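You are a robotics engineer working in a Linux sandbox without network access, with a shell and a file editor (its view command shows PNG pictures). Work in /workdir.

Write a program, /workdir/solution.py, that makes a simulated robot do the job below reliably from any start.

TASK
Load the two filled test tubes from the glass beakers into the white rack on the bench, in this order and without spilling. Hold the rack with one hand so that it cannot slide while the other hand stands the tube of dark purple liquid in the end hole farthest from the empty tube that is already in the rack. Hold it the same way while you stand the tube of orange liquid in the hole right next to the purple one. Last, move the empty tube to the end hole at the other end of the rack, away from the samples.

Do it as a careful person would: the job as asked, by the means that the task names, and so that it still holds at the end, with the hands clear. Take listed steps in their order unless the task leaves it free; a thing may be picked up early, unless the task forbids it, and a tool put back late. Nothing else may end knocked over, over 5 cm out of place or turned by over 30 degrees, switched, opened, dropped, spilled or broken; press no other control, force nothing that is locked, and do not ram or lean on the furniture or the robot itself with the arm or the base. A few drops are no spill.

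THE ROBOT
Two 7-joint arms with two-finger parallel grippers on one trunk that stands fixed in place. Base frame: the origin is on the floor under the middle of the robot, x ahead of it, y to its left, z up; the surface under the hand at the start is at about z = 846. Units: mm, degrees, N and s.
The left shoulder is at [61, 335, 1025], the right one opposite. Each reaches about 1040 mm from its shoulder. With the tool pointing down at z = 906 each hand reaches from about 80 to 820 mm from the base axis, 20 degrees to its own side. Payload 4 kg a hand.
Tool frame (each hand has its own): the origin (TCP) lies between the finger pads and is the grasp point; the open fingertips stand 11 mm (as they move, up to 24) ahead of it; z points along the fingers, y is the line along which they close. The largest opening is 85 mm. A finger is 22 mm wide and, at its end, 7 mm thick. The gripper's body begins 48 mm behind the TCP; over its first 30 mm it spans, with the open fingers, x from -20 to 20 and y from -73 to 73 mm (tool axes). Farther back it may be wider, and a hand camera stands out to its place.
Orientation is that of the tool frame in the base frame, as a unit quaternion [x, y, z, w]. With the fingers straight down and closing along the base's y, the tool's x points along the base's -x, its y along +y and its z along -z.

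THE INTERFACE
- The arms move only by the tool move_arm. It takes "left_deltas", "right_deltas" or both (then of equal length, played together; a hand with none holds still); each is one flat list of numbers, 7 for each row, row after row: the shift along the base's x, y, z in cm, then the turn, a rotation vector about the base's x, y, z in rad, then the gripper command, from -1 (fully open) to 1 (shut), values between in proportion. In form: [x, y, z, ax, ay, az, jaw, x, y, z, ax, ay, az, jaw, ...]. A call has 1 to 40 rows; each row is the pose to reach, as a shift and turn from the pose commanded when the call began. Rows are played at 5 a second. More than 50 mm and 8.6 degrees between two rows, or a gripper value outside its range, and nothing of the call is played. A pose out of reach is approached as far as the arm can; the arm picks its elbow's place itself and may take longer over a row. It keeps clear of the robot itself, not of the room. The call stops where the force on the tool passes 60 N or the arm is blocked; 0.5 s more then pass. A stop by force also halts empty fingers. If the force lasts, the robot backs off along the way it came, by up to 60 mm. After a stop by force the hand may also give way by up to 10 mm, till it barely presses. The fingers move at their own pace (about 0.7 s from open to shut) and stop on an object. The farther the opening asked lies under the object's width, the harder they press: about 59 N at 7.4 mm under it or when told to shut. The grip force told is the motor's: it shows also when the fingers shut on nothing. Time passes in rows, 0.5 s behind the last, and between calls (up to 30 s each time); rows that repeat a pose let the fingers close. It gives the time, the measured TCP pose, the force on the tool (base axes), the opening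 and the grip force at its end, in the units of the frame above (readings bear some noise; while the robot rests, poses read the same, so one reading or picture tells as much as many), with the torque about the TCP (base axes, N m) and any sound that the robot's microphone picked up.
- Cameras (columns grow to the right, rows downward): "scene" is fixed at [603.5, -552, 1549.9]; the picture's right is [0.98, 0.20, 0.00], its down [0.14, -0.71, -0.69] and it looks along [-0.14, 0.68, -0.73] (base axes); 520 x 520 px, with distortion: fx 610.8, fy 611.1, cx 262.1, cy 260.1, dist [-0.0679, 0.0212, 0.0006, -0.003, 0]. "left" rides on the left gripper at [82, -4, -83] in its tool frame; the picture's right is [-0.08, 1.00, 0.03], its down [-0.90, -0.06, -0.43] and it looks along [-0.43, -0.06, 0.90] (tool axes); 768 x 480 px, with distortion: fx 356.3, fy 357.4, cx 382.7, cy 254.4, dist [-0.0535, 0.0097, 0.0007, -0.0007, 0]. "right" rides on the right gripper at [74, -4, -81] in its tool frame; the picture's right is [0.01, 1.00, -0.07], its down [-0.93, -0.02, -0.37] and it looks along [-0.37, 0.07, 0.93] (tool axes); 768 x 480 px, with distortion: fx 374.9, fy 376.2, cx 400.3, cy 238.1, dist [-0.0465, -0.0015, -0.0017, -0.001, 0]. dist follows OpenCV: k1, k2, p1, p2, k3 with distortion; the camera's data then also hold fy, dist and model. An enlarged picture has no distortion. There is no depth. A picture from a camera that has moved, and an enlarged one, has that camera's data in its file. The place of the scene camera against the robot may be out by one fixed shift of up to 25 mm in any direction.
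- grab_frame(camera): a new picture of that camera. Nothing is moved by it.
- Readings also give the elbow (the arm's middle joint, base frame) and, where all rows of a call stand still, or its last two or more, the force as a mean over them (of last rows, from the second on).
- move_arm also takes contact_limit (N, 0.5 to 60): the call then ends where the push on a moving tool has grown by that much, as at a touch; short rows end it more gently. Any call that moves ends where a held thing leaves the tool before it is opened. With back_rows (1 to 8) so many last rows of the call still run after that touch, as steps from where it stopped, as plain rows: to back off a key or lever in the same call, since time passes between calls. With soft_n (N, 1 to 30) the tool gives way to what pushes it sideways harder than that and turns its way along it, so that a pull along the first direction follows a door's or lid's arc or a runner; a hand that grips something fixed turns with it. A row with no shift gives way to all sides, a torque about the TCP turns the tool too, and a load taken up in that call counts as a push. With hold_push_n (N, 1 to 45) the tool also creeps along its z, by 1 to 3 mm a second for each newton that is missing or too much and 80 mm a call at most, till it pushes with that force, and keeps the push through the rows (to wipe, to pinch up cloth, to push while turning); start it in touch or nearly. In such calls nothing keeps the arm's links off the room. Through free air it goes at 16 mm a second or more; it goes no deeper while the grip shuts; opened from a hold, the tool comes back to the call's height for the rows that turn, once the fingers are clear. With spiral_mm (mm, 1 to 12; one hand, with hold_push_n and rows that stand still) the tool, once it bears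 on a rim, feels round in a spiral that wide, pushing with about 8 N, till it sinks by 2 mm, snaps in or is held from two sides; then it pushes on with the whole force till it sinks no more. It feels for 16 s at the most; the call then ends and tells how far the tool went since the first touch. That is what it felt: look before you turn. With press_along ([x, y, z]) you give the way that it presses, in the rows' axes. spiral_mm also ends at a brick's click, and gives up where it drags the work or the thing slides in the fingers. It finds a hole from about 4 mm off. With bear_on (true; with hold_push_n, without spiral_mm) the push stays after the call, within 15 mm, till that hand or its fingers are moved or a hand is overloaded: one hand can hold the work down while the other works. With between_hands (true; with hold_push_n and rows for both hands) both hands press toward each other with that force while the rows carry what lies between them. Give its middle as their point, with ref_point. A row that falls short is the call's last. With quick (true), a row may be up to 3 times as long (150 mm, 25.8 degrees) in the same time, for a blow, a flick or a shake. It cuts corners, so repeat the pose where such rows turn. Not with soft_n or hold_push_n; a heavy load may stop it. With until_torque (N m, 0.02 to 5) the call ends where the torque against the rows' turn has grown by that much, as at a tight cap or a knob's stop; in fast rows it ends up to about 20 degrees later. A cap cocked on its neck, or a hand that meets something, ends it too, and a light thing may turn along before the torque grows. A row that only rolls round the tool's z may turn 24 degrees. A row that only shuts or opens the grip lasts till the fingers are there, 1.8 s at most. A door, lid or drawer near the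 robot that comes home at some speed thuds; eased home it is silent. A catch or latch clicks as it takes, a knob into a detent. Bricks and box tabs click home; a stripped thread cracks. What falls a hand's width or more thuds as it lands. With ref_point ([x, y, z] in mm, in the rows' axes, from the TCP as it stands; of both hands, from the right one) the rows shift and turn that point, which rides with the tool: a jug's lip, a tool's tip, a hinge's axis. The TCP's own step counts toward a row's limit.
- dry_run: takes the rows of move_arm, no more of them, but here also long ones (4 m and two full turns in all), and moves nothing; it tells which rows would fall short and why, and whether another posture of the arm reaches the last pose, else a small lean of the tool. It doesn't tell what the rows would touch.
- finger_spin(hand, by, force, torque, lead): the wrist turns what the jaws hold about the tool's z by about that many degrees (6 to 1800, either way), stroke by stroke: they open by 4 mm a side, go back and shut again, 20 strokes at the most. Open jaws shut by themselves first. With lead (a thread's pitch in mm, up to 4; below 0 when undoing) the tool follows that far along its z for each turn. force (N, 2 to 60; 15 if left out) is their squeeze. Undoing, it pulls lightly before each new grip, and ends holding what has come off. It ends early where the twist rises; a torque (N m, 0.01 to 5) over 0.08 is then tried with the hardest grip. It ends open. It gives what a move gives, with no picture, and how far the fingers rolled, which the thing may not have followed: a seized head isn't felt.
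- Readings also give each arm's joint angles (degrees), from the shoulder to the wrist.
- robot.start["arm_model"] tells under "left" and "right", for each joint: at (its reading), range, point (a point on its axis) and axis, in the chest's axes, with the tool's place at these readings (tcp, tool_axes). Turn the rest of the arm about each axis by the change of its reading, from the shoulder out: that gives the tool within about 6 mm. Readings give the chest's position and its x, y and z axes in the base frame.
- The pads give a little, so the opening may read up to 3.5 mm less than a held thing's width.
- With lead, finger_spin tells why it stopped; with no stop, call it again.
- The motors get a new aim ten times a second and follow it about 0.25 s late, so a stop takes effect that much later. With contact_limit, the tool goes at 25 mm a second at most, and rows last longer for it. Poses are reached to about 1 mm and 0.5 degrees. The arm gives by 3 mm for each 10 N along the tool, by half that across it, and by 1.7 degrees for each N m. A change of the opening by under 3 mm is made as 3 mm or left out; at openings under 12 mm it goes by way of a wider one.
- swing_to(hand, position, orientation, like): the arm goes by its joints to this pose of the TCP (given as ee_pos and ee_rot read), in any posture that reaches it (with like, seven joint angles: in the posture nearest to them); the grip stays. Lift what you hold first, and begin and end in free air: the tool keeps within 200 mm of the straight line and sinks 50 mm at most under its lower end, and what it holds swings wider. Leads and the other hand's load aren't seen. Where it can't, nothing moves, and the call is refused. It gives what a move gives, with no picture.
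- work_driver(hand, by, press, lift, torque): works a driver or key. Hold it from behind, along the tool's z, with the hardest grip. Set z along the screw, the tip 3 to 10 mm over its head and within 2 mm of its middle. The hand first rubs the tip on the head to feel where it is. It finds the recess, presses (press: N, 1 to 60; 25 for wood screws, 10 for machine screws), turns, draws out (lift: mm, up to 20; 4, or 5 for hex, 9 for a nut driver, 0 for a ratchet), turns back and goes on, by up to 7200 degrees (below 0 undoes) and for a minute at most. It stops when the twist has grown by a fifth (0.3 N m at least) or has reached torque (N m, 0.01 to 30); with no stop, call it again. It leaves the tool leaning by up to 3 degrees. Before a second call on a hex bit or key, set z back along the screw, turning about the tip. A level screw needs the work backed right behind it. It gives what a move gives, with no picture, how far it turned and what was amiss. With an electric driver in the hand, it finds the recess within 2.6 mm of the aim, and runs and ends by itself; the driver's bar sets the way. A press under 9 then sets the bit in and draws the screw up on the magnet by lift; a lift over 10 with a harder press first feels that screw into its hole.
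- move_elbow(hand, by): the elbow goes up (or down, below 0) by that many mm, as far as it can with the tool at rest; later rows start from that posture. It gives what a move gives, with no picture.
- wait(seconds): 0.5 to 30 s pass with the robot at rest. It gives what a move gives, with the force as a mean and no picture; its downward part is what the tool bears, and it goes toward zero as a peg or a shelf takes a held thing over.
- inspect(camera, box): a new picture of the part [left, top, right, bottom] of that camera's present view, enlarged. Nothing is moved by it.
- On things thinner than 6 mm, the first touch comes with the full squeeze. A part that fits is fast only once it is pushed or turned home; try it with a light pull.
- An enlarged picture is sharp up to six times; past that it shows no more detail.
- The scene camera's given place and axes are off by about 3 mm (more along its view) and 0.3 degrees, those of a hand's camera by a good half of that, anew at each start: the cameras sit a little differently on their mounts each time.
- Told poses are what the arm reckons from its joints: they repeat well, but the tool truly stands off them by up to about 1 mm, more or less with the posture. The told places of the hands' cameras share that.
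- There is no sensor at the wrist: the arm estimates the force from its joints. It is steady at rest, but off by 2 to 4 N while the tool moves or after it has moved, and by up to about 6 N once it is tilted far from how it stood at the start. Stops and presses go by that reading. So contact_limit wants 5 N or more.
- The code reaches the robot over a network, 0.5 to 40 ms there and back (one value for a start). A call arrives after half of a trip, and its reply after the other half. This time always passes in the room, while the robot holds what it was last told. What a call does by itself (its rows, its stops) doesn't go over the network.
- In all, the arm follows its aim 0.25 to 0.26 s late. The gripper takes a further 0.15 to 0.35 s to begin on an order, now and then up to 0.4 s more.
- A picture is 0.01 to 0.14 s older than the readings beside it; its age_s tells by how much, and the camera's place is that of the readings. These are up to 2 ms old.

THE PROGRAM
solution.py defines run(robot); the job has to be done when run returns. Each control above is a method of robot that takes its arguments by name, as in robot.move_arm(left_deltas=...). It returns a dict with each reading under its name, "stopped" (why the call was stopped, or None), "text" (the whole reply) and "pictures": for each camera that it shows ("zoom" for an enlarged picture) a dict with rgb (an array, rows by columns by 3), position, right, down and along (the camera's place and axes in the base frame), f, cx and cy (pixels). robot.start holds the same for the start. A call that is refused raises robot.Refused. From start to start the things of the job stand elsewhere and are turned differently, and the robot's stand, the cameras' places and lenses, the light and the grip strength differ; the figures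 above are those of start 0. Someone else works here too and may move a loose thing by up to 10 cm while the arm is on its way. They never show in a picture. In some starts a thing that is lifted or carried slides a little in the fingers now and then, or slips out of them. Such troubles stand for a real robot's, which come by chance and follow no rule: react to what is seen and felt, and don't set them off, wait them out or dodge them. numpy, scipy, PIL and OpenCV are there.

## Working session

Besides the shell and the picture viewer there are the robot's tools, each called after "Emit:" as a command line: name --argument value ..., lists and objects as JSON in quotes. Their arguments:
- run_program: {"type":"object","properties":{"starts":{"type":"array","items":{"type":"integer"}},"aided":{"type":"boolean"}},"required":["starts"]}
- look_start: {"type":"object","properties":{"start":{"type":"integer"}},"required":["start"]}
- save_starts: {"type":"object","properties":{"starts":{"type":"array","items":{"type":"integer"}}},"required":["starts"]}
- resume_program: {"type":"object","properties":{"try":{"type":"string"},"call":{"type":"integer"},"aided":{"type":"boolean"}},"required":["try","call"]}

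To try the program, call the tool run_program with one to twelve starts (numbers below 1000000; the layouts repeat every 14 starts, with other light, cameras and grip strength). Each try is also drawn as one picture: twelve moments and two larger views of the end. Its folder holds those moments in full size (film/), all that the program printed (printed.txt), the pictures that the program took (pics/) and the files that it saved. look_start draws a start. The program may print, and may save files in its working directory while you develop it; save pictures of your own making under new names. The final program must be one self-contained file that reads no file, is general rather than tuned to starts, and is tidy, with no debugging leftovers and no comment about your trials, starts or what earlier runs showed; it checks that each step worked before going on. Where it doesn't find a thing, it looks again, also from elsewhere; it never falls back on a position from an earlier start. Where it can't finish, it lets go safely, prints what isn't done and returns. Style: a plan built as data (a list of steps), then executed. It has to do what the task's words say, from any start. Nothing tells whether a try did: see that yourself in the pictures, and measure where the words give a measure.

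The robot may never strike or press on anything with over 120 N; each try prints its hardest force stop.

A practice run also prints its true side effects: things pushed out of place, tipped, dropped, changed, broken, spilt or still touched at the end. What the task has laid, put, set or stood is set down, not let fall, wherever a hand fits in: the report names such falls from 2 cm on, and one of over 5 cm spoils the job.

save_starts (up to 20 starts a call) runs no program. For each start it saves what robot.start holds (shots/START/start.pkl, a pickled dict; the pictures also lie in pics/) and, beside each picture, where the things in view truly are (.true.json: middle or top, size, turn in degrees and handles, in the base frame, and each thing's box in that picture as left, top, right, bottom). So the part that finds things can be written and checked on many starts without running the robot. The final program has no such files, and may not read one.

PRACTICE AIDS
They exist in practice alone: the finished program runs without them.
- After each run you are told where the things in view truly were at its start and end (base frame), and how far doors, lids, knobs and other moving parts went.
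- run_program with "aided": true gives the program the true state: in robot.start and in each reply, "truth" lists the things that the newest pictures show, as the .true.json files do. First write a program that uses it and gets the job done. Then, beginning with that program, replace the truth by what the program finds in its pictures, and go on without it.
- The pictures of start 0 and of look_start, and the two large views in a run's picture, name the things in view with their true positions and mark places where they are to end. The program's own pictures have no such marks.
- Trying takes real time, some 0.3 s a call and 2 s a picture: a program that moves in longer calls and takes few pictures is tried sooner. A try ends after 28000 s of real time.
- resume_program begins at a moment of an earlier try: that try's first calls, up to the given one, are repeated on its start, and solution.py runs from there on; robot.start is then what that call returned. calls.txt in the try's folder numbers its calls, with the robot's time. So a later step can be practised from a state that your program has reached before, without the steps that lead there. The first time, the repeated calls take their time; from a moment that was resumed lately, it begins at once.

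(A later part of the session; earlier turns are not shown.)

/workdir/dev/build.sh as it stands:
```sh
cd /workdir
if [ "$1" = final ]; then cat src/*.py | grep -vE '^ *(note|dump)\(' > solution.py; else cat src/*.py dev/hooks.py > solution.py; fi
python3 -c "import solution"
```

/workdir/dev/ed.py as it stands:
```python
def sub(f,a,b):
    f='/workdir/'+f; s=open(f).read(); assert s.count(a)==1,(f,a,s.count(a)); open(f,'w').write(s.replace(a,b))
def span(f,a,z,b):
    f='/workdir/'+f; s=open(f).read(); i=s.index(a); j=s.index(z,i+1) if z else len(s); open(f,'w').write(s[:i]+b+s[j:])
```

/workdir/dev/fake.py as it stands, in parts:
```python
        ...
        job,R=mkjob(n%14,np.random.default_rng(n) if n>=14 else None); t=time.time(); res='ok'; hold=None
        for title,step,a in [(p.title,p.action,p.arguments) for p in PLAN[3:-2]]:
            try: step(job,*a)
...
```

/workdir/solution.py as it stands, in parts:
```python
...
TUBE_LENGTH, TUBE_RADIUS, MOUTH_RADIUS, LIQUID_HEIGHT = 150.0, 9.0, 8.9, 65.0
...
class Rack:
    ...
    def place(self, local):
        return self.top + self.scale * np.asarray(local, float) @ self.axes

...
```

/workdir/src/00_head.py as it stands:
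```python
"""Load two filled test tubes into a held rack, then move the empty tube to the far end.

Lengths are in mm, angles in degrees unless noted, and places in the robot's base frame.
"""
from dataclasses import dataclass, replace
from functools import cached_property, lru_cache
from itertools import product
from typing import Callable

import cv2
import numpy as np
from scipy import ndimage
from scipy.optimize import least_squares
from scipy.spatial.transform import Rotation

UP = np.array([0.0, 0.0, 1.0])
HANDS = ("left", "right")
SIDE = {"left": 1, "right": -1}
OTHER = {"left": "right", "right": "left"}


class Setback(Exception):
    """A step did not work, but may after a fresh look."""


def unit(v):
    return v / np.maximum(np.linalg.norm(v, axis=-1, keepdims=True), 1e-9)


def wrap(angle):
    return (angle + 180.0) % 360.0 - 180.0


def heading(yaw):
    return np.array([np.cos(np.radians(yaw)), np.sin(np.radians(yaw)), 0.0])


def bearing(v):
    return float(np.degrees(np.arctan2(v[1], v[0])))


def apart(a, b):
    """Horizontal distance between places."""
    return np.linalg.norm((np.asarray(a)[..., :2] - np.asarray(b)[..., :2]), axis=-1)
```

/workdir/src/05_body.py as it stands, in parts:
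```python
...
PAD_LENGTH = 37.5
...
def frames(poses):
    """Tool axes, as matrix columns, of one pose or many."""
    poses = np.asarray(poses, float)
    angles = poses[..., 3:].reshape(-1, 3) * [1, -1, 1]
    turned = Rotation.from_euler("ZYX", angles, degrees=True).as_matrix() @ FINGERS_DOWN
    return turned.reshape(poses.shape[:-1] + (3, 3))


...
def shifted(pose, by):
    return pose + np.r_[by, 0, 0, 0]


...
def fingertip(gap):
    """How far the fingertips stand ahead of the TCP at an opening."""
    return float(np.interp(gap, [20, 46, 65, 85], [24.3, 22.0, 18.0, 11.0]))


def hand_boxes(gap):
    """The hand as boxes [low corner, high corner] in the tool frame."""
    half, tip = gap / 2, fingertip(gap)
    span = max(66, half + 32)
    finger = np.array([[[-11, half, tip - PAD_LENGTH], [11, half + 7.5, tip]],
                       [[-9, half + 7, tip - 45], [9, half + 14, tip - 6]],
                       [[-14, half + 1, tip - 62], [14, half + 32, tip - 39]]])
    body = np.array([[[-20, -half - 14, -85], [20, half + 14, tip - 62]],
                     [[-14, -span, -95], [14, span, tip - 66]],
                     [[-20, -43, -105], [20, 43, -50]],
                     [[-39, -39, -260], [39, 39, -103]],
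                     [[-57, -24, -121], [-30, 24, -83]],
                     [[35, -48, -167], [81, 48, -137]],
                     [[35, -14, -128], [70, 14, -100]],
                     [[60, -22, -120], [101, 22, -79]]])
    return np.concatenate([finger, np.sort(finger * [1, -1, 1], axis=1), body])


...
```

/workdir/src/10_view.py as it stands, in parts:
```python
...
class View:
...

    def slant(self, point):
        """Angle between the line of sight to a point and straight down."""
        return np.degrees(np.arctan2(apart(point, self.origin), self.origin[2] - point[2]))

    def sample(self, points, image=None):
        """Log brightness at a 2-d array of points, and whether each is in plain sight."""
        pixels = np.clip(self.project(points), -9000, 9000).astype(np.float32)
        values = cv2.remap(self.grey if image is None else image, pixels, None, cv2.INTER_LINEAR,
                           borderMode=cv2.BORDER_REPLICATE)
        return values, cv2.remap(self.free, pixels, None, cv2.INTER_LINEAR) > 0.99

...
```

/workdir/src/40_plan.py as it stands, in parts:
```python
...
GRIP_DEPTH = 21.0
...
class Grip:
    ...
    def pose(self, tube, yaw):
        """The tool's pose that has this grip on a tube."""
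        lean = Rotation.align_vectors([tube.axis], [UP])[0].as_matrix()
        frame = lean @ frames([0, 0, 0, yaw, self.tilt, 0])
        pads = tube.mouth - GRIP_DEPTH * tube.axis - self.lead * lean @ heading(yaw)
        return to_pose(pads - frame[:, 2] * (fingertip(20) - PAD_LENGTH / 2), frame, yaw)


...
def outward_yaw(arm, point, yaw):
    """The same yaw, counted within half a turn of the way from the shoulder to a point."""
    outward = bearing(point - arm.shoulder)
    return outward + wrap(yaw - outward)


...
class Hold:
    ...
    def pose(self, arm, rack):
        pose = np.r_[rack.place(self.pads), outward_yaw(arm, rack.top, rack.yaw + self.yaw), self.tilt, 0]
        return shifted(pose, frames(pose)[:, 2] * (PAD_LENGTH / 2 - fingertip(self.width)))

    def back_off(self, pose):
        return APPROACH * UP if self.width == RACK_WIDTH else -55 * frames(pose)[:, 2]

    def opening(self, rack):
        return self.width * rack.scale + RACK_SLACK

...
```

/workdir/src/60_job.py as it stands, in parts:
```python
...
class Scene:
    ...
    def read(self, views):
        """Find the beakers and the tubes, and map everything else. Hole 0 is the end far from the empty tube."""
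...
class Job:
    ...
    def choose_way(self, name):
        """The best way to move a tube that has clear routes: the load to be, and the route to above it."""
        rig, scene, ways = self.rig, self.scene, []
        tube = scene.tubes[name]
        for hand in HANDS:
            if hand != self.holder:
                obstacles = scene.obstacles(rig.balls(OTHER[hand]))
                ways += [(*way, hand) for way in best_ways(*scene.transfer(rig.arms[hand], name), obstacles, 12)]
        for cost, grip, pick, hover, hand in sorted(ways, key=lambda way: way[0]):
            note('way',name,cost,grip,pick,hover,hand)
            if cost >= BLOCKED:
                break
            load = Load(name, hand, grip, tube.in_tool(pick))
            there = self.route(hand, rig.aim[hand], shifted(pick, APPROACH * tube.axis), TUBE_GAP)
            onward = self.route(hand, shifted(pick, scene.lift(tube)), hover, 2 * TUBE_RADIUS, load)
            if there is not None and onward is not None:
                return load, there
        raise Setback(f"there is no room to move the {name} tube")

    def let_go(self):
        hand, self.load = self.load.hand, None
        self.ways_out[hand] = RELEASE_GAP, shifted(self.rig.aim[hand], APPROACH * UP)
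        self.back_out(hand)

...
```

```bash
cd /workdir && python3 - <<'E'
import sys; sys.path.insert(0,'dev')
from ed import *
span('src/10_view.py','    def slant','    def sample','')
span('src/40_plan.py','''        """The tool's pose that has this grip on a tube."""''','\n\nGRIPS =','''        """The tool's pose that has this grip on an upright tube."""
        return pose_for_pads(tube.mouth - GRIP_DEPTH * UP - self.lead * heading(yaw), yaw, self.tilt, 2 * TUBE_RADIUS)
''')
span('src/40_plan.py','''        pose = np.r_[rack.place(self.pads)''','    def back_off','''        yaw = outward_yaw(arm, rack.top, rack.yaw + self.yaw)
        return pose_for_pads(rack.place(self.pads), yaw, self.tilt, self.width)

''')
sub('src/05_body.py','''def hand_boxes(gap):''','''def pose_for_pads(middle, yaw, tilt, gap):
    """The pose that has the middle of the pads at a place when the fingers are shut to an opening."""
    pose = np.r_[middle, yaw, tilt, 0]
    return shifted(pose, frames(pose)[:, 2] * (PAD_LENGTH / 2 - fingertip(gap)))


def hand_boxes(gap):''')
s=open('src/60_job.py').read().replace("APPROACH * tube.axis","APPROACH * UP"); open('src/60_job.py','w').write(s)
sub('src/00_head.py','''Lengths are in mm''','''The hand cameras survey the bench: the rack is found by the edges of its top plate, tubes and
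beakers by the dark rings of their rims. Grasps and routes are then chosen by their clearance.
Lengths are in mm''')
E
sh dev/build.sh final; awk 'length>120' solution.py; grep -nE "note|dump|pickle|open\(" solution.py; cd dev; sed -i 's/PLAN\[3:-2\]/PLAN[3:]/' fake.py; (python3 fake.py 0 1 2 3 4 5 6 $(seq 100 119) & python3 fake.py 7 8 9 10 11 12 13 $(seq 120 139); wait) > f.txt; grep -c ' ok$' f.txt; grep -v ' ok$' f.txt; sort -t'g' -k2 f.txt | grep -oE "marg -?[0-9]+ room -?[0-9]+" | sort -k2 -n | head -3
```

```text
5:Lengths are in mm, angles in degrees unless noted, and places in the robot's base frame.
54
marg -0 room 30
marg 4 room 70
marg 5 room 39
```

Emit:
run_program --starts '[32,33,34,35,36,37,38]'

```text
start 32: the program ran to its end; ended at 209 s after 114 calls; force stops 0; side effects: none; picture: runs/014_start32/film.png
truly, at the start (base frame, mm): test tube rack middle [469.0, 46.0, 780.0], turned 100.0 degrees; test tube middle [656.0, -178.0, 818.0], turned -96.0 degrees; first rack hole top [479.0, -14.0, 749.0], turned 100.0 degrees; test tube middle [617.0, -295.0, 818.0], turned -96.0 degrees; second rack hole top [475.0, 10.0, 749.0], turned 100.0 degrees; test tube middle [467.0, 57.0, 818.0], turned 100.0 degrees; sixth rack hole top [459.0, 105.0, 749.0], turned 100.0 degrees; cap middle [545.0, -186.0, 870.0], turned 22.0 degrees; lab bottle middle [545.0, -186.0, 811.0], turned 22.0 degrees; lab beaker middle [617.0, -294.0, 792.0], turned -96.0 degrees; bottle cap middle [733.0, 321.0, 888.0], turned -118.0 degrees; stirring rod middle [515.0, 315.0, 748.0], turned -51.0 degrees; lab beaker middle [656.0, -177.0, 792.0], turned -96.0 degrees; bottle cap middle [703.0, 410.0, 888.0], turned -146.0 degrees; measuring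 cylinder middle [629.0, -42.0, 866.0], turned -171.0 degrees; sample bottle middle [733.0, 321.0, 819.0], turned -118.0 degrees
truly, at the end (base frame, mm): test tube rack middle [470.0, 46.0, 780.0], turned 100.0 degrees; test tube middle [480.0, -14.0, 818.0], turned -101.0 degrees; first rack hole top [480.0, -13.0, 749.0], turned 100.0 degrees; test tube middle [477.0, 11.0, 818.0], turned -101.0 degrees; second rack hole top [476.0, 10.0, 749.0], turned 100.0 degrees; test tube middle [461.0, 105.0, 818.0], turned 95.0 degrees; sixth rack hole top [459.0, 105.0, 749.0], turned 100.0 degrees; cap middle [545.0, -186.0, 870.0], turned 22.0 degrees; bottle cap middle [703.0, 410.0, 888.0], turned -146.0 degrees; stirring rod middle [515.0, 315.0, 748.0], turned -51.0 degrees; lab beaker middle [617.0, -294.0, 792.0], turned -96.0 degrees; lab bottle middle [545.0, -186.0, 811.0], turned 22.0 degrees; conical flask middle [545.0, 594.0, 809.0], turned -96.0 degrees; bottle cap middle [733.0, 321.0, 888.0], turned -118.0 degrees; distiller power switch middle [656.0, -553.0, 831.0], turned to -0.0 degrees (shut 0.0, open 50.0); sample bottle middle [703.0, 410.0, 819.0], turned -146.0 degrees
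truly, parts that move: distiller power switch turns from 0 (shut) to 50 (open) degrees: -0 at the start, -0 to -0 on the way, -0 at the end; dial turns from 0 (shut) to 355 (open) degrees: 0 at the start, 0 to 0 on the way, 0 at the end; burette stopcock turns from 0 (shut) to 90 (open) degrees: 0 at the start, 0 to 0 on the way, 0 at the end; first heat key slides from 0 (shut) to 1 (open) mm: -0 at the start, -0 to -0 on the way, -0 at the end
The rack is loaded.

start 33: the program ran to its end; ended at 205 s after 111 calls; force stops 0; side effects: none; picture: runs/014_start33/film.png
truly, at the start (base frame, mm): test tube rack middle [437.0, 81.0, 812.0], turned 117.0 degrees; test tube middle [633.0, -154.0, 852.0], turned -96.0 degrees; first rack hole top [465.0, 24.0, 779.0], turned 117.0 degrees; test tube middle [591.0, -277.0, 852.0], turned -96.0 degrees; second rack hole top [453.0, 47.0, 779.0], turned 117.0 degrees; test tube middle [431.0, 92.0, 852.0], turned 117.0 degrees; sixth rack hole top [408.0, 137.0, 779.0], turned 117.0 degrees; measuring flask middle [612.0, 203.0, 878.0], turned 168.0 degrees; lab beaker middle [592.0, -276.0, 819.0], turned -96.0 degrees; lab beaker middle [633.0, -153.0, 819.0], turned -96.0 degrees; cap middle [754.0, -242.0, 900.0], turned 126.0 degrees; stirring rod middle [456.0, 358.0, 779.0], turned -89.0 degrees; conical flask middle [696.0, -40.0, 846.0], turned -124.0 degrees; dial middle [663.0, -382.0, 823.0], turned to 0.0 degrees (shut 0.0, open 355.0); lab bottle middle [754.0, -242.0, 841.0], turned 126.0 degrees; cap middle [811.0, -98.0, 900.0], turned -33.0 degrees
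truly, at the end (base frame, mm): test tube rack middle [436.0, 81.0, 812.0], turned 116.0 degrees; test tube middle [465.0, 23.0, 852.0], turned -115.0 degrees; first rack hole top [465.0, 25.0, 779.0], turned 116.0 degrees; test tube middle [454.0, 48.0, 852.0], turned -75.0 degrees; second rack hole top [453.0, 47.0, 779.0], turned 116.0 degrees; test tube middle [408.0, 136.0, 852.0], turned 109.0 degrees; sixth rack hole top [408.0, 138.0, 779.0], turned 116.0 degrees; stirring rod middle [456.0, 358.0, 779.0], turned -89.0 degrees; bottle cap middle [683.0, 456.0, 913.0], turned -130.0 degrees; distiller power switch middle [633.0, -549.0, 866.0], turned to -0.0 degrees (shut 0.0, open 50.0); lab beaker middle [592.0, -276.0, 819.0], turned -96.0 degrees; dial middle [663.0, -382.0, 823.0], turned to 0.0 degrees (shut 0.0, open 355.0); measuring flask middle [612.0, 203.0, 878.0], turned 168.0 degrees; sample bottle middle [683.0, 456.0, 846.0], turned -130.0 degrees; conical flask middle [516.0, 657.0, 846.0], turned -96.0 degrees; first heat key middle [621.0, -629.0, 855.0], slid to -0.0 (shut 0.0, open 1.0)
truly, parts that move: dial turns from 0 (shut) to 355 (open) degrees: 0 at the start, 0 to 0 on the way, 0 at the end; distiller power switch turns from 0 (shut) to 50 (open) degrees: -0 at the start, -0 to -0 on the way, -0 at the end; first heat key slides from 0 (shut) to 1 (open) mm: -0 at the start, -0 to -0 on the way, -0 at the end; burette stopcock turns from 0 (shut) to 90 (open) degrees: 0 at the start, 0 to 0 on the way, 0 at the end
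The rack is loaded.

start 34: the program ran to its end; ended at 204 s after 111 calls; force stops 0; side effects: none; picture: runs/014_start34/film.png
truly, at the start (base frame, mm): test tube rack middle [421.0, 38.0, 871.0], turned 129.0 degrees; test tube middle [623.0, -49.0, 914.0], turned -92.0 degrees; first rack hole top [463.0, -15.0, 836.0], turned 129.0 degrees; test tube middle [586.0, -183.0, 914.0], turned -92.0 degrees; second rack hole top [446.0, 6.0, 836.0], turned 129.0 degrees; test tube middle [413.0, 49.0, 914.0], turned 129.0 degrees; sixth rack hole top [379.0, 91.0, 836.0], turned 129.0 degrees; lab beaker middle [587.0, -182.0, 881.0], turned -92.0 degrees; lab beaker middle [623.0, -47.0, 881.0], turned -92.0 degrees; dial middle [692.0, -351.0, 880.0], turned to 0.0 degrees (shut 0.0, open 355.0); distiller power switch middle [648.0, -472.0, 929.0], turned to -0.0 degrees (shut 0.0, open 50.0); kitchen timer middle [692.0, -351.0, 849.0], turned -126.0 degrees; marker middle [714.0, -179.0, 839.0], turned 28.0 degrees; conical flask middle [656.0, 90.0, 905.0], turned -48.0 degrees; marker cap middle [740.0, -227.0, 839.0], turned 28.0 degrees; first heat key middle [640.0, -559.0, 918.0], slid to -0.0 (shut 0.0, open 2.0)
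truly, at the end (base frame, mm): test tube rack middle [421.0, 39.0, 871.0], turned 129.0 degrees; test tube middle [463.0, -15.0, 914.0], turned -99.0 degrees; first rack hole top [463.0, -14.0, 836.0], turned 129.0 degrees; test tube middle [447.0, 6.0, 914.0], turned -98.0 degrees; second rack hole top [447.0, 7.0, 836.0], turned 129.0 degrees; test tube middle [378.0, 91.0, 914.0], turned 122.0 degrees; sixth rack hole top [379.0, 92.0, 836.0], turned 129.0 degrees; stirring rod middle [429.0, 586.0, 835.0], turned -141.0 degrees; sample bottle middle [677.0, 521.0, 919.0], turned -84.0 degrees; lab beaker middle [587.0, -182.0, 881.0], turned -92.0 degrees; dial middle [692.0, -351.0, 880.0], turned to 0.0 degrees (shut 0.0, open 355.0); sample bottle middle [640.0, 614.0, 919.0], turned -107.0 degrees; kitchen timer middle [692.0, -351.0, 849.0], turned -126.0 degrees
truly, parts that move: dial turns from 0 (shut) to 355 (open) degrees: 0 at the start, 0 to 0 on the way, 0 at the end; distiller power switch turns from 0 (shut) to 50 (open) degrees: -0 at the start, -0 to -0 on the way, -0 at the end; first heat key slides from 0 (shut) to 2 (open) mm: -0 at the start, -0 to -0 on the way, -0 at the end; burette stopcock turns from 0 (shut) to 90 (open) degrees: 0 at the start, 0 to 0 on the way, 0 at the end
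The rack is loaded.

start 35: the program ran to its end; ended at 210 s after 116 calls; force stops 0; side effects: none; picture: runs/014_start35/film.png
truly, at the start (base frame, mm): test tube rack middle [463.0, -96.0, 892.0], turned -155.0 degrees; test tube middle [638.0, -151.0, 936.0], turned -97.0 degrees; first rack hole top [526.0, -66.0, 856.0], turned -155.0 degrees; test tube middle [590.0, -285.0, 936.0], turned -97.0 degrees; second rack hole top [501.0, -78.0, 856.0], turned -155.0 degrees; test tube middle [450.0, -102.0, 937.0], turned -155.0 degrees; sixth rack hole top [400.0, -125.0, 856.0], turned -155.0 degrees; lab beaker middle [590.0, -283.0, 900.0], turned -97.0 degrees; conical flask middle [644.0, -17.0, 934.0], turned -137.0 degrees; jar lid middle [707.0, -370.0, 947.0], turned -134.0 degrees; distiller power switch middle [629.0, -585.0, 952.0], turned to -0.0 degrees (shut 0.0, open 50.0); dial middle [646.0, -511.0, 906.0], turned to 0.0 degrees (shut 0.0, open 355.0); kitchen timer middle [646.0, -511.0, 871.0], turned -140.0 degrees; bead jar middle [707.0, -370.0, 902.0], turned -134.0 degrees; lab beaker middle [638.0, -149.0, 900.0], turned -97.0 degrees; first heat key middle [614.0, -673.0, 940.0], slid to -0.0 (shut 0.0, open 2.0)
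truly, at the end (base frame, mm): test tube rack middle [463.0, -97.0, 892.0], turned -154.0 degrees; test tube middle [527.0, -66.0, 937.0], turned -87.0 degrees; first rack hole top [526.0, -67.0, 856.0], turned -154.0 degrees; test tube middle [501.0, -79.0, 937.0], turned -94.0 degrees; second rack hole top [501.0, -79.0, 856.0], turned -154.0 degrees; test tube middle [401.0, -127.0, 937.0], turned -144.0 degrees; sixth rack hole top [401.0, -127.0, 856.0], turned -154.0 degrees; lab beaker middle [590.0, -283.0, 900.0], turned -97.0 degrees; distiller power switch middle [629.0, -585.0, 952.0], turned to -0.0 degrees (shut 0.0, open 50.0); jar lid middle [707.0, -370.0, 947.0], turned -134.0 degrees; dial middle [646.0, -511.0, 906.0], turned to 0.0 degrees (shut 0.0, open 355.0); kitchen timer middle [646.0, -511.0, 871.0], turned -140.0 degrees; water hose middle [773.0, -625.0, 1258.0]; bead jar middle [707.0, -370.0, 902.0], turned -134.0 degrees; first heat key middle [614.0, -673.0, 940.0], slid to -0.0 (shut 0.0, open 2.0)
truly, parts that move: distiller power switch turns from 0 (shut) to 50 (open) degrees: -0 at the start, -0 to -0 on the way, -0 at the end; dial turns from 0 (shut) to 355 (open) degrees: 0 at the start, 0 to 0 on the way, 0 at the end; first heat key slides from 0 (shut) to 2 (open) mm: -0 at the start, -0 to -0 on the way, -0 at the end; stirrer plate stir dial turns from 0 (shut) to 180 (open) degrees: 0 at the start, 0 to 0 on the way, 0 at the end; burette stopcock turns from 0 (shut) to 90 (open) degrees: 0 at the start, 0 to 0 on the way, 0 at the end
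The rack is loaded.

start 36: the program ran to its end; ended at 215 s after 119 calls; force stops 0; side effects: none; picture: runs/014_start36/film.png
truly, at the start (base frame, mm): test tube rack middle [536.0, 177.0, 797.0], turned -18.0 degrees; test tube middle [649.0, -115.0, 837.0], turned -91.0 degrees; first rack hole top [477.0, 197.0, 766.0], turned -18.0 degrees; test tube middle [619.0, -237.0, 837.0], turned -91.0 degrees; second rack hole top [501.0, 189.0, 766.0], turned -18.0 degrees; test tube middle [547.0, 173.0, 837.0], turned -18.0 degrees; sixth rack hole top [594.0, 158.0, 766.0], turned -18.0 degrees; measuring cylinder middle [613.0, 272.0, 880.0], turned -57.0 degrees; lab beaker middle [619.0, -235.0, 810.0], turned -91.0 degrees; lab beaker middle [649.0, -113.0, 810.0], turned -91.0 degrees; bottle cap middle [699.0, 401.0, 914.0], turned -85.0 degrees; conical flask middle [598.0, 57.0, 834.0], turned -56.0 degrees; sample bottle middle [699.0, 401.0, 840.0], turned -85.0 degrees; stirring rod middle [381.0, 475.0, 765.0], turned -90.0 degrees; marker middle [736.0, -213.0, 769.0], turned 30.0 degrees; measuring flask middle [798.0, -115.0, 866.0], turned 95.0 degrees
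truly, at the end (base frame, mm): test tube rack middle [534.0, 178.0, 797.0], turned -19.0 degrees; test tube middle [477.0, 198.0, 837.0], turned -94.0 degrees; first rack hole top [476.0, 197.0, 766.0], turned -19.0 degrees; test tube middle [500.0, 189.0, 837.0], turned -93.0 degrees; second rack hole top [499.0, 189.0, 766.0], turned -19.0 degrees; test tube middle [593.0, 158.0, 837.0], turned 8.0 degrees; sixth rack hole top [592.0, 158.0, 766.0], turned -19.0 degrees; bottle cap middle [666.0, 488.0, 914.0], turned -141.0 degrees; bottle cap middle [699.0, 401.0, 914.0], turned -85.0 degrees; stirring rod middle [381.0, 475.0, 765.0], turned -90.0 degrees; measuring cylinder middle [613.0, 272.0, 880.0], turned -57.0 degrees; sample bottle middle [666.0, 488.0, 840.0], turned -141.0 degrees; lab beaker middle [619.0, -235.0, 810.0], turned -91.0 degrees; conical flask middle [473.0, 663.0, 834.0], turned -91.0 degrees; sample bottle middle [699.0, 401.0, 840.0], turned -85.0 degrees
truly, parts that move: distiller power switch turns from 0 (shut) to 50 (open) degrees: -0 at the start, -0 to -0 on the way, -0 at the end; dial turns from 0 (shut) to 355 (open) degrees: 0 at the start, 0 to 0 on the way, 0 at the end; first heat key slides from 0 (shut) to 1 (open) mm: -0 at the start, -0 to -0 on the way, -0 at the end; burette stopcock turns from 0 (shut) to 90 (open) degrees: 0 at the start, 0 to 0 on the way, 0 at the end
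The rack is loaded.

start 37: the program ran to its end; ended at 206 s after 118 calls; force stops 0; side effects: none; picture: runs/014_start37/film.png
truly, at the start (base frame, mm): test tube rack middle [555.0, 129.0, 874.0], turned -99.0 degrees; test tube middle [644.0, -28.0, 918.0], turned -90.0 degrees; first rack hole top [566.0, 196.0, 839.0], turned -99.0 degrees; test tube middle [613.0, -165.0, 918.0], turned -90.0 degrees; second rack hole top [561.0, 169.0, 839.0], turned -99.0 degrees; test tube middle [553.0, 115.0, 918.0], turned -99.0 degrees; sixth rack hole top [544.0, 61.0, 839.0], turned -99.0 degrees; lab beaker middle [613.0, -163.0, 882.0], turned -90.0 degrees; conical flask middle [696.0, 188.0, 908.0], turned -77.0 degrees; lab beaker middle [644.0, -26.0, 882.0], turned -90.0 degrees; bottle cap middle [677.0, 533.0, 991.0], turned -110.0 degrees; stirring rod middle [363.0, 587.0, 838.0], turned -100.0 degrees
truly, at the end (base frame, mm): test tube rack middle [555.0, 129.0, 874.0], turned -99.0 degrees; test tube middle [566.0, 194.0, 918.0], turned -79.0 degrees; first rack hole top [565.0, 196.0, 839.0], turned -99.0 degrees; test tube middle [561.0, 170.0, 918.0], turned -77.0 degrees; second rack hole top [561.0, 169.0, 839.0], turned -99.0 degrees; test tube middle [545.0, 63.0, 918.0], turned -93.0 degrees; sixth rack hole top [544.0, 61.0, 839.0], turned -99.0 degrees; dial middle [650.0, -358.0, 887.0], turned to 0.0 degrees (shut 0.0, open 355.0); stirring rod middle [363.0, 587.0, 838.0], turned -100.0 degrees; kitchen timer middle [650.0, -358.0, 854.0], turned -97.0 degrees; sample bottle middle [677.0, 533.0, 915.0], turned -110.0 degrees; lab beaker middle [613.0, -163.0, 882.0], turned -90.0 degrees
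truly, parts that move: distiller power switch turns from 0 (shut) to 50 (open) degrees: -0 at the start, -0 to -0 on the way, -0 at the end; dial turns from 0 (shut) to 355 (open) degrees: 0 at the start, 0 to 0 on the way, 0 at the end; first heat key slides from 0 (shut) to 2 (open) mm: -0 at the start, -0 to -0 on the way, -0 at the end; stop volume dial turns from 0 (shut) to 120 (open) degrees: 0 at the start, 0 to 0 on the way, 0 at the end; burette stopcock turns from 0 (shut) to 90 (open) degrees: 0 at the start, 0 to 0 on the way, 0 at the end
The rack is loaded.

start 38: the program ran to its end; ended at 212 s after 124 calls; force stops 0; side effects: none; picture: runs/014_start38/film.png
truly, at the start (base frame, mm): test tube rack middle [393.0, 21.0, 811.0], turned -179.0 degrees; test tube middle [631.0, -58.0, 851.0], turned -89.0 degrees; first rack hole top [456.0, 22.0, 779.0], turned -179.0 degrees; test tube middle [604.0, -184.0, 851.0], turned -89.0 degrees; second rack hole top [431.0, 21.0, 779.0], turned -179.0 degrees; test tube middle [381.0, 20.0, 851.0], turned -179.0 degrees; sixth rack hole top [331.0, 19.0, 779.0], turned -179.0 degrees; conical flask middle [676.0, 121.0, 844.0], turned -69.0 degrees; lab beaker middle [604.0, -182.0, 818.0], turned -89.0 degrees; lab beaker middle [631.0, -56.0, 818.0], turned -89.0 degrees; bottle cap middle [639.0, 454.0, 912.0], turned -31.0 degrees; dial middle [662.0, -349.0, 823.0], turned to 0.0 degrees (shut 0.0, open 355.0); distiller power switch middle [676.0, -447.0, 865.0], turned to -0.0 degrees (shut 0.0, open 50.0); kitchen timer middle [662.0, -349.0, 792.0], turned -116.0 degrees; stirring rod middle [390.0, 445.0, 778.0], turned -62.0 degrees
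truly, at the end (base frame, mm): test tube rack middle [393.0, 20.0, 811.0], turned -179.0 degrees; test tube middle [456.0, 21.0, 851.0], turned -88.0 degrees; first rack hole top [456.0, 21.0, 779.0], turned -179.0 degrees; test tube middle [431.0, 21.0, 851.0], turned -88.0 degrees; second rack hole top [431.0, 21.0, 779.0], turned -179.0 degrees; test tube middle [330.0, 19.0, 851.0], turned -179.0 degrees; sixth rack hole top [331.0, 19.0, 779.0], turned -179.0 degrees; bottle cap middle [639.0, 454.0, 912.0], turned -31.0 degrees; stirring rod middle [390.0, 445.0, 778.0], turned -62.0 degrees; sample bottle middle [639.0, 454.0, 846.0], turned -31.0 degrees; distiller power switch middle [676.0, -447.0, 865.0], turned to -0.0 degrees (shut 0.0, open 50.0); sample bottle middle [623.0, 550.0, 846.0], turned -83.0 degrees; dial middle [662.0, -349.0, 823.0], turned to 0.0 degrees (shut 0.0, open 355.0); first heat key middle [674.0, -527.0, 854.0], slid to -0.0 (shut 0.0, open 1.0); kitchen timer middle [662.0, -349.0, 792.0], turned -116.0 degrees; lab beaker middle [604.0, -182.0, 818.0], turned -89.0 degrees
truly, parts that move: dial turns from 0 (shut) to 355 (open) degrees: 0 at the start, 0 to 0 on the way, 0 at the end; distiller power switch turns from 0 (shut) to 50 (open) degrees: -0 at the start, -0 to -0 on the way, -0 at the end; first heat key slides from 0 (shut) to 1 (open) mm: -0 at the start, -0 to -0 on the way, -0 at the end; stop volume dial turns from 0 (shut) to 120 (open) degrees: 0 at the start, 0 to 0 on the way, 0 at the end; burette stopcock turns from 0 (shut) to 90 (open) degrees: 0 at the start, 0 to 0 on the way, 0 at the end; stirrer plate stir dial turns from 0 (shut) to 180 (open) degrees: 0 at the start, 0 to 0 on the way, 0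 at the end; right glassware cupboard door turns from 0 (shut) to 108 (open) degrees: 0 at the start, 0 to 0 on the way, 0 at the end
The rack is loaded.
```

```bash
cd /workdir && ls && wc -l solution.py && md5sum solution.py && ls runs | tail -20 && grep -n "note(\|dump(\|open(" solution.py | head
```

```text
dev
pics
runs
shots
solution.py
src
start0
1455 solution.py
83c68edc5207105af819af77e7489226  solution.py
010_start28
010_start29
010_start30
010_start31
011_start0
011_start1
011_start13
011_start5
012_start1
012_start13
012_start7
013_start1
013_start3
014_start32
014_start33
014_start34
014_start35
014_start36
014_start37
014_start38
```

Emit:
run_program --starts '[39,40,41,42,43,44,45]'

```text
start 39: the program ran to its end; ended at 227 s after 129 calls; force stops 0; side effects: none; picture: runs/015_start39/film.png
truly, at the start (base frame, mm): test tube rack middle [376.0, 160.0, 891.0], turned -98.0 degrees; test tube middle [648.0, 17.0, 935.0], turned -84.0 degrees; first rack hole top [386.0, 229.0, 855.0], turned -98.0 degrees; test tube middle [630.0, -125.0, 935.0], turned -84.0 degrees; second rack hole top [382.0, 202.0, 855.0], turned -98.0 degrees; test tube middle [374.0, 146.0, 936.0], turned -98.0 degrees; sixth rack hole top [366.0, 91.0, 855.0], turned -98.0 degrees; cap middle [562.0, -267.0, 989.0], turned -43.0 degrees; lab beaker middle [630.0, -123.0, 898.0], turned -84.0 degrees; lab bottle middle [562.0, -267.0, 924.0], turned -43.0 degrees; lab beaker middle [648.0, 19.0, 898.0], turned -84.0 degrees
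truly, at the end (base frame, mm): test tube rack middle [376.0, 159.0, 891.0], turned -98.0 degrees; test tube middle [386.0, 229.0, 936.0], turned -77.0 degrees; first rack hole top [386.0, 228.0, 855.0], turned -98.0 degrees; test tube middle [382.0, 199.0, 936.0], turned -63.0 degrees; second rack hole top [382.0, 201.0, 855.0], turned -98.0 degrees; test tube middle [364.0, 90.0, 936.0], turned -91.0 degrees; sixth rack hole top [366.0, 90.0, 855.0], turned -98.0 degrees; cap middle [562.0, -267.0, 989.0], turned -43.0 degrees; lab bottle middle [562.0, -267.0, 924.0], turned -43.0 degrees; bottle cap middle [636.0, 596.0, 1013.0], turned -48.0 degrees; sample bottle middle [636.0, 596.0, 934.0], turned -48.0 degrees; stirring rod middle [318.0, 638.0, 854.0], turned -51.0 degrees; sample bottle middle [574.0, 692.0, 934.0], turned -134.0 degrees
truly, parts that move: distiller power switch turns from 0 (shut) to 50 (open) degrees: -0 at the start, -0 to -0 on the way, -0 at the end; first heat key slides from 0 (shut) to 2 (open) mm: -0 at the start, -0 to -0 on the way, -0 at the end; dial turns from 0 (shut) to 355 (open) degrees: 0 at the start, 0 to 0 on the way, 0 at the end; burette stopcock turns from 0 (shut) to 90 (open) degrees: 0 at the start, 0 to 0 on the way, 0 at the end
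The rack is loaded.

start 40: the program ran to its end; ended at 210 s after 116 calls; force stops 0; side effects: none; picture: runs/015_start40/film.png
truly, at the start (base frame, mm): test tube rack middle [537.0, 177.0, 791.0], turned -62.0 degrees; test tube middle [690.0, -81.0, 831.0], turned -90.0 degrees; first rack hole top [508.0, 231.0, 759.0], turned -62.0 degrees; test tube middle [662.0, -205.0, 831.0], turned -90.0 degrees; second rack hole top [519.0, 209.0, 759.0], turned -62.0 degrees; test tube middle [543.0, 166.0, 831.0], turned -62.0 degrees; sixth rack hole top [566.0, 122.0, 759.0], turned -62.0 degrees; bottle cap middle [710.0, 425.0, 902.0], turned -77.0 degrees; bottle cap middle [677.0, 527.0, 902.0], turned -86.0 degrees; lab beaker middle [662.0, -203.0, 802.0], turned -90.0 degrees; lab beaker middle [690.0, -80.0, 802.0], turned -90.0 degrees; sample bottle middle [710.0, 425.0, 831.0], turned -77.0 degrees; stirring rod middle [438.0, 489.0, 759.0], turned -80.0 degrees; sample bottle middle [677.0, 527.0, 831.0], turned -86.0 degrees; bottle cap middle [718.0, 623.0, 902.0], turned -80.0 degrees; dial middle [773.0, -334.0, 800.0], turned to 0.0 degrees (shut 0.0, open 355.0)
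truly, at the end (base frame, mm): test tube rack middle [537.0, 177.0, 791.0], turned -62.0 degrees; test tube middle [506.0, 231.0, 831.0], turned -62.0 degrees; first rack hole top [508.0, 232.0, 759.0], turned -62.0 degrees; test tube middle [519.0, 210.0, 831.0], turned -57.0 degrees; second rack hole top [520.0, 210.0, 759.0], turned -62.0 degrees; test tube middle [566.0, 121.0, 831.0], turned -63.0 degrees; sixth rack hole top [567.0, 123.0, 759.0], turned -62.0 degrees; stirring rod middle [438.0, 489.0, 759.0], turned -80.0 degrees; bottle cap middle [677.0, 527.0, 902.0], turned -86.0 degrees; bottle cap middle [710.0, 425.0, 902.0], turned -77.0 degrees; sample bottle middle [677.0, 527.0, 831.0], turned -86.0 degrees; sample bottle middle [710.0, 425.0, 831.0], turned -77.0 degrees; conical flask middle [499.0, 699.0, 819.0], turned -90.0 degrees
truly, parts that move: dial turns from 0 (shut) to 355 (open) degrees: 0 at the start, 0 to 0 on the way, 0 at the end; distiller power switch turns from 0 (shut) to 50 (open) degrees: -0 at the start, -0 to -0 on the way, -0 at the end; first heat key slides from 0 (shut) to 1 (open) mm: -0 at the start, -0 to -0 on the way, -0 at the end; stop volume dial turns from 0 (shut) to 120 (open) degrees: 0 at the start, 0 to 0 on the way, 0 at the end; burette stopcock turns from 0 (shut) to 90 (open) degrees: 0 at the start, 0 to 0 on the way, 0 at the end
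The rack is loaded.

start 41: the program ran to its end; ended at 200 s after 114 calls; force stops 0; side effects: none; picture: runs/015_start41/film.png
truly, at the start (base frame, mm): test tube rack middle [369.0, 148.0, 884.0], turned 19.0 degrees; test tube middle [611.0, -122.0, 928.0], turned -92.0 degrees; first rack hole top [304.0, 126.0, 848.0], turned 19.0 degrees; test tube middle [574.0, -258.0, 928.0], turned -92.0 degrees; second rack hole top [330.0, 135.0, 848.0], turned 19.0 degrees; test tube middle [383.0, 153.0, 928.0], turned 19.0 degrees; sixth rack hole top [435.0, 171.0, 848.0], turned 19.0 degrees; bottle cap middle [526.0, 363.0, 994.0], turned -122.0 degrees; spare bottle middle [526.0, 363.0, 921.0], turned -122.0 degrees; bottle cap middle [649.0, 455.0, 994.0], turned -109.0 degrees; conical flask middle [634.0, 115.0, 918.0], turned -114.0 degrees; cap middle [511.0, -405.0, 980.0], turned 49.0 degrees; lab beaker middle [574.0, -257.0, 898.0], turned -92.0 degrees; lab beaker middle [611.0, -120.0, 898.0], turned -92.0 degrees; sample bottle middle [649.0, 455.0, 921.0], turned -109.0 degrees; bottle cap middle [628.0, 557.0, 994.0], turned -54.0 degrees
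truly, at the end (base frame, mm): test tube rack middle [370.0, 148.0, 884.0], turned 19.0 degrees; test tube middle [305.0, 124.0, 928.0], turned -88.0 degrees; first rack hole top [304.0, 126.0, 848.0], turned 19.0 degrees; test tube middle [330.0, 135.0, 928.0], turned -90.0 degrees; second rack hole top [330.0, 135.0, 848.0], turned 19.0 degrees; test tube middle [437.0, 169.0, 928.0], turned 22.0 degrees; sixth rack hole top [435.0, 170.0, 848.0], turned 19.0 degrees; bottle cap middle [526.0, 363.0, 994.0], turned -122.0 degrees; cap middle [511.0, -405.0, 980.0], turned 49.0 degrees; lab bottle middle [511.0, -405.0, 916.0], turned 49.0 degrees; spare bottle middle [526.0, 363.0, 921.0], turned -122.0 degrees; lab beaker middle [574.0, -257.0, 898.0], turned -92.0 degrees; stirring rod middle [355.0, 544.0, 848.0], turned -104.0 degrees; sample bottle middle [649.0, 455.0, 921.0], turned -109.0 degrees; sample bottle middle [628.0, 557.0, 921.0], turned -54.0 degrees; dial middle [688.0, -370.0, 893.0], turned to 0.0 degrees (shut 0.0, open 355.0)
truly, parts that move: distiller power switch turns from 0 (shut) to 50 (open) degrees: -0 at the start, -0 to -0 on the way, -0 at the end; dial turns from 0 (shut) to 355 (open) degrees: 0 at the start, 0 to 0 on the way, 0 at the end; burette stopcock turns from 0 (shut) to 90 (open) degrees: 0 at the start, 0 to 0 on the way, 0 at the end
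The rack is loaded.

start 42: the program ran to its end; ended at 199 s after 117 calls; force stops 0; side effects: none; picture: runs/015_start42/film.png
truly, at the start (base frame, mm): test tube rack middle [479.0, -27.0, 886.0], turned 176.0 degrees; test tube middle [691.0, -35.0, 929.0], turned -90.0 degrees; first rack hole top [548.0, -32.0, 850.0], turned 176.0 degrees; test tube middle [658.0, -172.0, 929.0], turned -90.0 degrees; second rack hole top [520.0, -30.0, 850.0], turned 176.0 degrees; test tube middle [465.0, -26.0, 929.0], turned 176.0 degrees; cap middle [566.0, -355.0, 982.0], turned -26.0 degrees; conical flask middle [641.0, 180.0, 918.0], turned -36.0 degrees; lab bottle middle [566.0, -355.0, 918.0], turned -26.0 degrees
truly, at the end (base frame, mm): test tube rack middle [479.0, -27.0, 886.0], turned 176.0 degrees; test tube middle [545.0, -32.0, 929.0], turned -94.0 degrees; first rack hole top [547.0, -32.0, 850.0], turned 176.0 degrees; test tube middle [519.0, -29.0, 929.0], turned -95.0 degrees; second rack hole top [520.0, -30.0, 850.0], turned 176.0 degrees; test tube middle [409.0, -20.0, 929.0], turned 172.0 degrees; sixth rack hole top [411.0, -22.0, 850.0], turned 176.0 degrees; cap middle [566.0, -355.0, 982.0], turned -26.0 degrees; lab bottle middle [566.0, -355.0, 918.0], turned -26.0 degrees; conical flask middle [641.0, 180.0, 918.0], turned -36.0 degrees; dial middle [730.0, -359.0, 898.0], turned to 0.0 degrees (shut 0.0, open 355.0)
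truly, parts that move: distiller power switch turns from 0 (shut) to 50 (open) degrees: -0 at the start, -0 to -0 on the way, -0 at the end; dial turns from 0 (shut) to 355 (open) degrees: 0 at the start, 0 to 0 on the way, 0 at the end
The rack is loaded.

start 43: the program ran to its end; ended at 223 s after 122 calls; force stops 0; side effects: none; picture: runs/015_start43/film.png
truly, at the start (base frame, mm): test tube rack middle [443.0, 152.0, 776.0], turned 32.0 degrees; test tube middle [695.0, -15.0, 814.0], turned -89.0 degrees; first rack hole top [392.0, 120.0, 745.0], turned 32.0 degrees; test tube middle [671.0, -136.0, 814.0], turned -89.0 degrees; second rack hole top [412.0, 133.0, 745.0], turned 32.0 degrees; test tube middle [453.0, 159.0, 814.0], turned 32.0 degrees; sixth rack hole top [494.0, 185.0, 745.0], turned 32.0 degrees; bottle cap middle [706.0, 476.0, 881.0], turned -101.0 degrees; bottle cap middle [676.0, 577.0, 881.0], turned -90.0 degrees; sample bottle middle [706.0, 476.0, 813.0], turned -101.0 degrees; sample bottle middle [676.0, 577.0, 813.0], turned -90.0 degrees; stirring rod middle [407.0, 490.0, 744.0], turned -98.0 degrees; wash bottle middle [710.0, 243.0, 832.0], turned -118.0 degrees; bottle cap middle [706.0, 672.0, 881.0], turned -79.0 degrees; lab beaker middle [670.0, -135.0, 785.0], turned -89.0 degrees; sample bottle middle [706.0, 672.0, 813.0], turned -79.0 degrees
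truly, at the end (base frame, mm): test tube rack middle [443.0, 153.0, 776.0], turned 33.0 degrees; test tube middle [392.0, 120.0, 814.0], turned -87.0 degrees; first rack hole top [392.0, 120.0, 745.0], turned 33.0 degrees; test tube middle [413.0, 134.0, 814.0], turned -85.0 degrees; second rack hole top [412.0, 133.0, 745.0], turned 33.0 degrees; test tube middle [493.0, 185.0, 814.0], turned 35.0 degrees; sixth rack hole top [493.0, 185.0, 745.0], turned 33.0 degrees; stirring rod middle [407.0, 490.0, 744.0], turned -98.0 degrees; bottle cap middle [706.0, 476.0, 881.0], turned -101.0 degrees; bottle cap middle [676.0, 577.0, 881.0], turned -90.0 degrees; sample bottle middle [706.0, 476.0, 813.0], turned -101.0 degrees; sample bottle middle [676.0, 577.0, 813.0], turned -90.0 degrees
truly, parts that move: distiller power switch turns from 0 (shut) to 50 (open) degrees: -0 at the start, -0 to -0 on the way, -0 at the end; first heat key slides from 0 (shut) to 1 (open) mm: -0 at the start, -0 to -0 on the way, -0 at the end; stop volume dial turns from 0 (shut) to 120 (open) degrees: 0 at the start, 0 to 0 on the way, 0 at the end; dial turns from 0 (shut) to 355 (open) degrees: 0 at the start, 0 to 0 on the way, 0 at the end; burette stopcock turns from 0 (shut) to 90 (open) degrees: 0 at the start, 0 to 0 on the way, 0 at the end
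The rack is loaded.

start 44: the program ran to its end; ended at 200 s after 112 calls; force stops 0; side effects: none; picture: runs/015_start44/film.png
truly, at the start (base frame, mm): test tube rack middle [403.0, 45.0, 892.0], turned -1.0 degrees; test tube middle [660.0, -32.0, 935.0], turned -83.0 degrees; first rack hole top [334.0, 45.0, 856.0], turned -1.0 degrees; test tube middle [645.0, -173.0, 935.0], turned -83.0 degrees; second rack hole top [361.0, 45.0, 856.0], turned -1.0 degrees; test tube middle [417.0, 45.0, 936.0], turned -1.0 degrees; sixth rack hole top [472.0, 44.0, 856.0], turned -1.0 degrees; cap middle [583.0, -376.0, 988.0], turned -22.0 degrees; lab beaker middle [645.0, -171.0, 899.0], turned -83.0 degrees; lab bottle middle [583.0, -376.0, 924.0], turned -22.0 degrees; lab beaker middle [659.0, -30.0, 899.0], turned -83.0 degrees; dial middle [731.0, -264.0, 904.0], turned to 0.0 degrees (shut 0.0, open 355.0); conical flask middle [612.0, 180.0, 923.0], turned -21.0 degrees; kitchen timer middle [731.0, -264.0, 871.0], turned -84.0 degrees; marker middle [764.0, -154.0, 860.0], turned 61.0 degrees; cap middle [830.0, -78.0, 988.0], turned -135.0 degrees
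truly, at the end (base frame, mm): test tube rack middle [404.0, 44.0, 892.0], turned 0.0 degrees; test tube middle [333.0, 45.0, 936.0], turned -83.0 degrees; first rack hole top [335.0, 45.0, 856.0], turned 0.0 degrees; test tube middle [361.0, 46.0, 936.0], turned -72.0 degrees; second rack hole top [362.0, 45.0, 856.0], turned 0.0 degrees; test tube middle [472.0, 44.0, 936.0], turned -26.0 degrees; sixth rack hole top [472.0, 44.0, 856.0], turned 0.0 degrees; cap middle [583.0, -376.0, 988.0], turned -22.0 degrees; bottle cap middle [612.0, 551.0, 1005.0], turned -110.0 degrees; lab bottle middle [583.0, -376.0, 924.0], turned -22.0 degrees; stirring rod middle [354.0, 503.0, 856.0], turned -58.0 degrees; bottle cap middle [587.0, 647.0, 1005.0], turned -140.0 degrees; sample bottle middle [612.0, 551.0, 931.0], turned -110.0 degrees; sample bottle middle [587.0, 647.0, 931.0], turned -140.0 degrees; conical flask middle [612.0, 180.0, 923.0], turned -21.0 degrees
truly, parts that move: dial turns from 0 (shut) to 355 (open) degrees: 0 at the start, 0 to 0 on the way, 0 at the end; distiller power switch turns from 0 (shut) to 50 (open) degrees: -0 at the start, -0 to -0 on the way, -0 at the end; burette stopcock turns from 0 (shut) to 90 (open) degrees: 0 at the start, 0 to 0 on the way, 0 at the end
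The rack is loaded.

start 45: the program ran to its end; ended at 202 s after 115 calls; force stops 0; side effects: none; picture: runs/015_start45/film.png
truly, at the start (base frame, mm): test tube rack middle [478.0, 67.0, 883.0], turned 81.0 degrees; test tube middle [625.0, 16.0, 926.0], turned -86.0 degrees; first rack hole top [468.0, 0.0, 848.0], turned 81.0 degrees; test tube middle [602.0, -122.0, 926.0], turned -86.0 degrees; second rack hole top [472.0, 27.0, 848.0], turned 81.0 degrees; test tube middle [480.0, 81.0, 927.0], turned 81.0 degrees; sixth rack hole top [489.0, 134.0, 848.0], turned 81.0 degrees; cap middle [477.0, 342.0, 978.0], turned -153.0 degrees; conical flask middle [579.0, 179.0, 914.0], turned -130.0 degrees; measuring flask middle [541.0, -308.0, 951.0], turned -95.0 degrees; lab bottle middle [477.0, 342.0, 915.0], turned -153.0 degrees; lab beaker middle [602.0, -120.0, 891.0], turned -86.0 degrees; lab beaker middle [625.0, 18.0, 891.0], turned -86.0 degrees; dial middle [716.0, -215.0, 898.0], turned to 0.0 degrees (shut 0.0, open 355.0); kitchen timer middle [716.0, -215.0, 863.0], turned -99.0 degrees; marker middle [711.0, -107.0, 852.0], turned 43.0 degrees
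truly, at the end (base frame, mm): test tube rack middle [479.0, 67.0, 883.0], turned 81.0 degrees; test tube middle [469.0, 0.0, 927.0], turned -92.0 degrees; first rack hole top [468.0, 0.0, 848.0], turned 81.0 degrees; test tube middle [472.0, 27.0, 927.0], turned -110.0 degrees; second rack hole top [473.0, 27.0, 848.0], turned 81.0 degrees; test tube middle [488.0, 136.0, 927.0], turned 87.0 degrees; sixth rack hole top [490.0, 134.0, 848.0], turned 81.0 degrees; cap middle [477.0, 342.0, 978.0], turned -153.0 degrees; lab bottle middle [477.0, 342.0, 915.0], turned -153.0 degrees; measuring flask middle [541.0, -308.0, 951.0], turned -95.0 degrees; sample bottle middle [617.0, 577.0, 930.0], turned -31.0 degrees; conical flask middle [579.0, 179.0, 914.0], turned -130.0 degrees; stirring rod middle [316.0, 626.0, 847.0], turned -110.0 degrees; sample bottle middle [581.0, 677.0, 930.0], turned -135.0 degrees
truly, parts that move: dial turns from 0 (shut) to 355 (open) degrees: 0 at the start, 0 to 0 on the way, 0 at the end; first heat key slides from 0 (shut) to 2 (open) mm: -0 at the start, -0 to -0 on the way, -0 at the end; distiller power switch turns from 0 (shut) to 50 (open) degrees: -0 at the start, -0 to -0 on the way, -0 at the end; stop volume dial turns from 0 (shut) to 120 (open) degrees: 0 at the start, 0 to 0 on the way, 0 at the end; burette stopcock turns from 0 (shut) to 90 (open) degrees: 0 at the start, 0 to 0 on the way, 0 at the end
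The rack is loaded.
```

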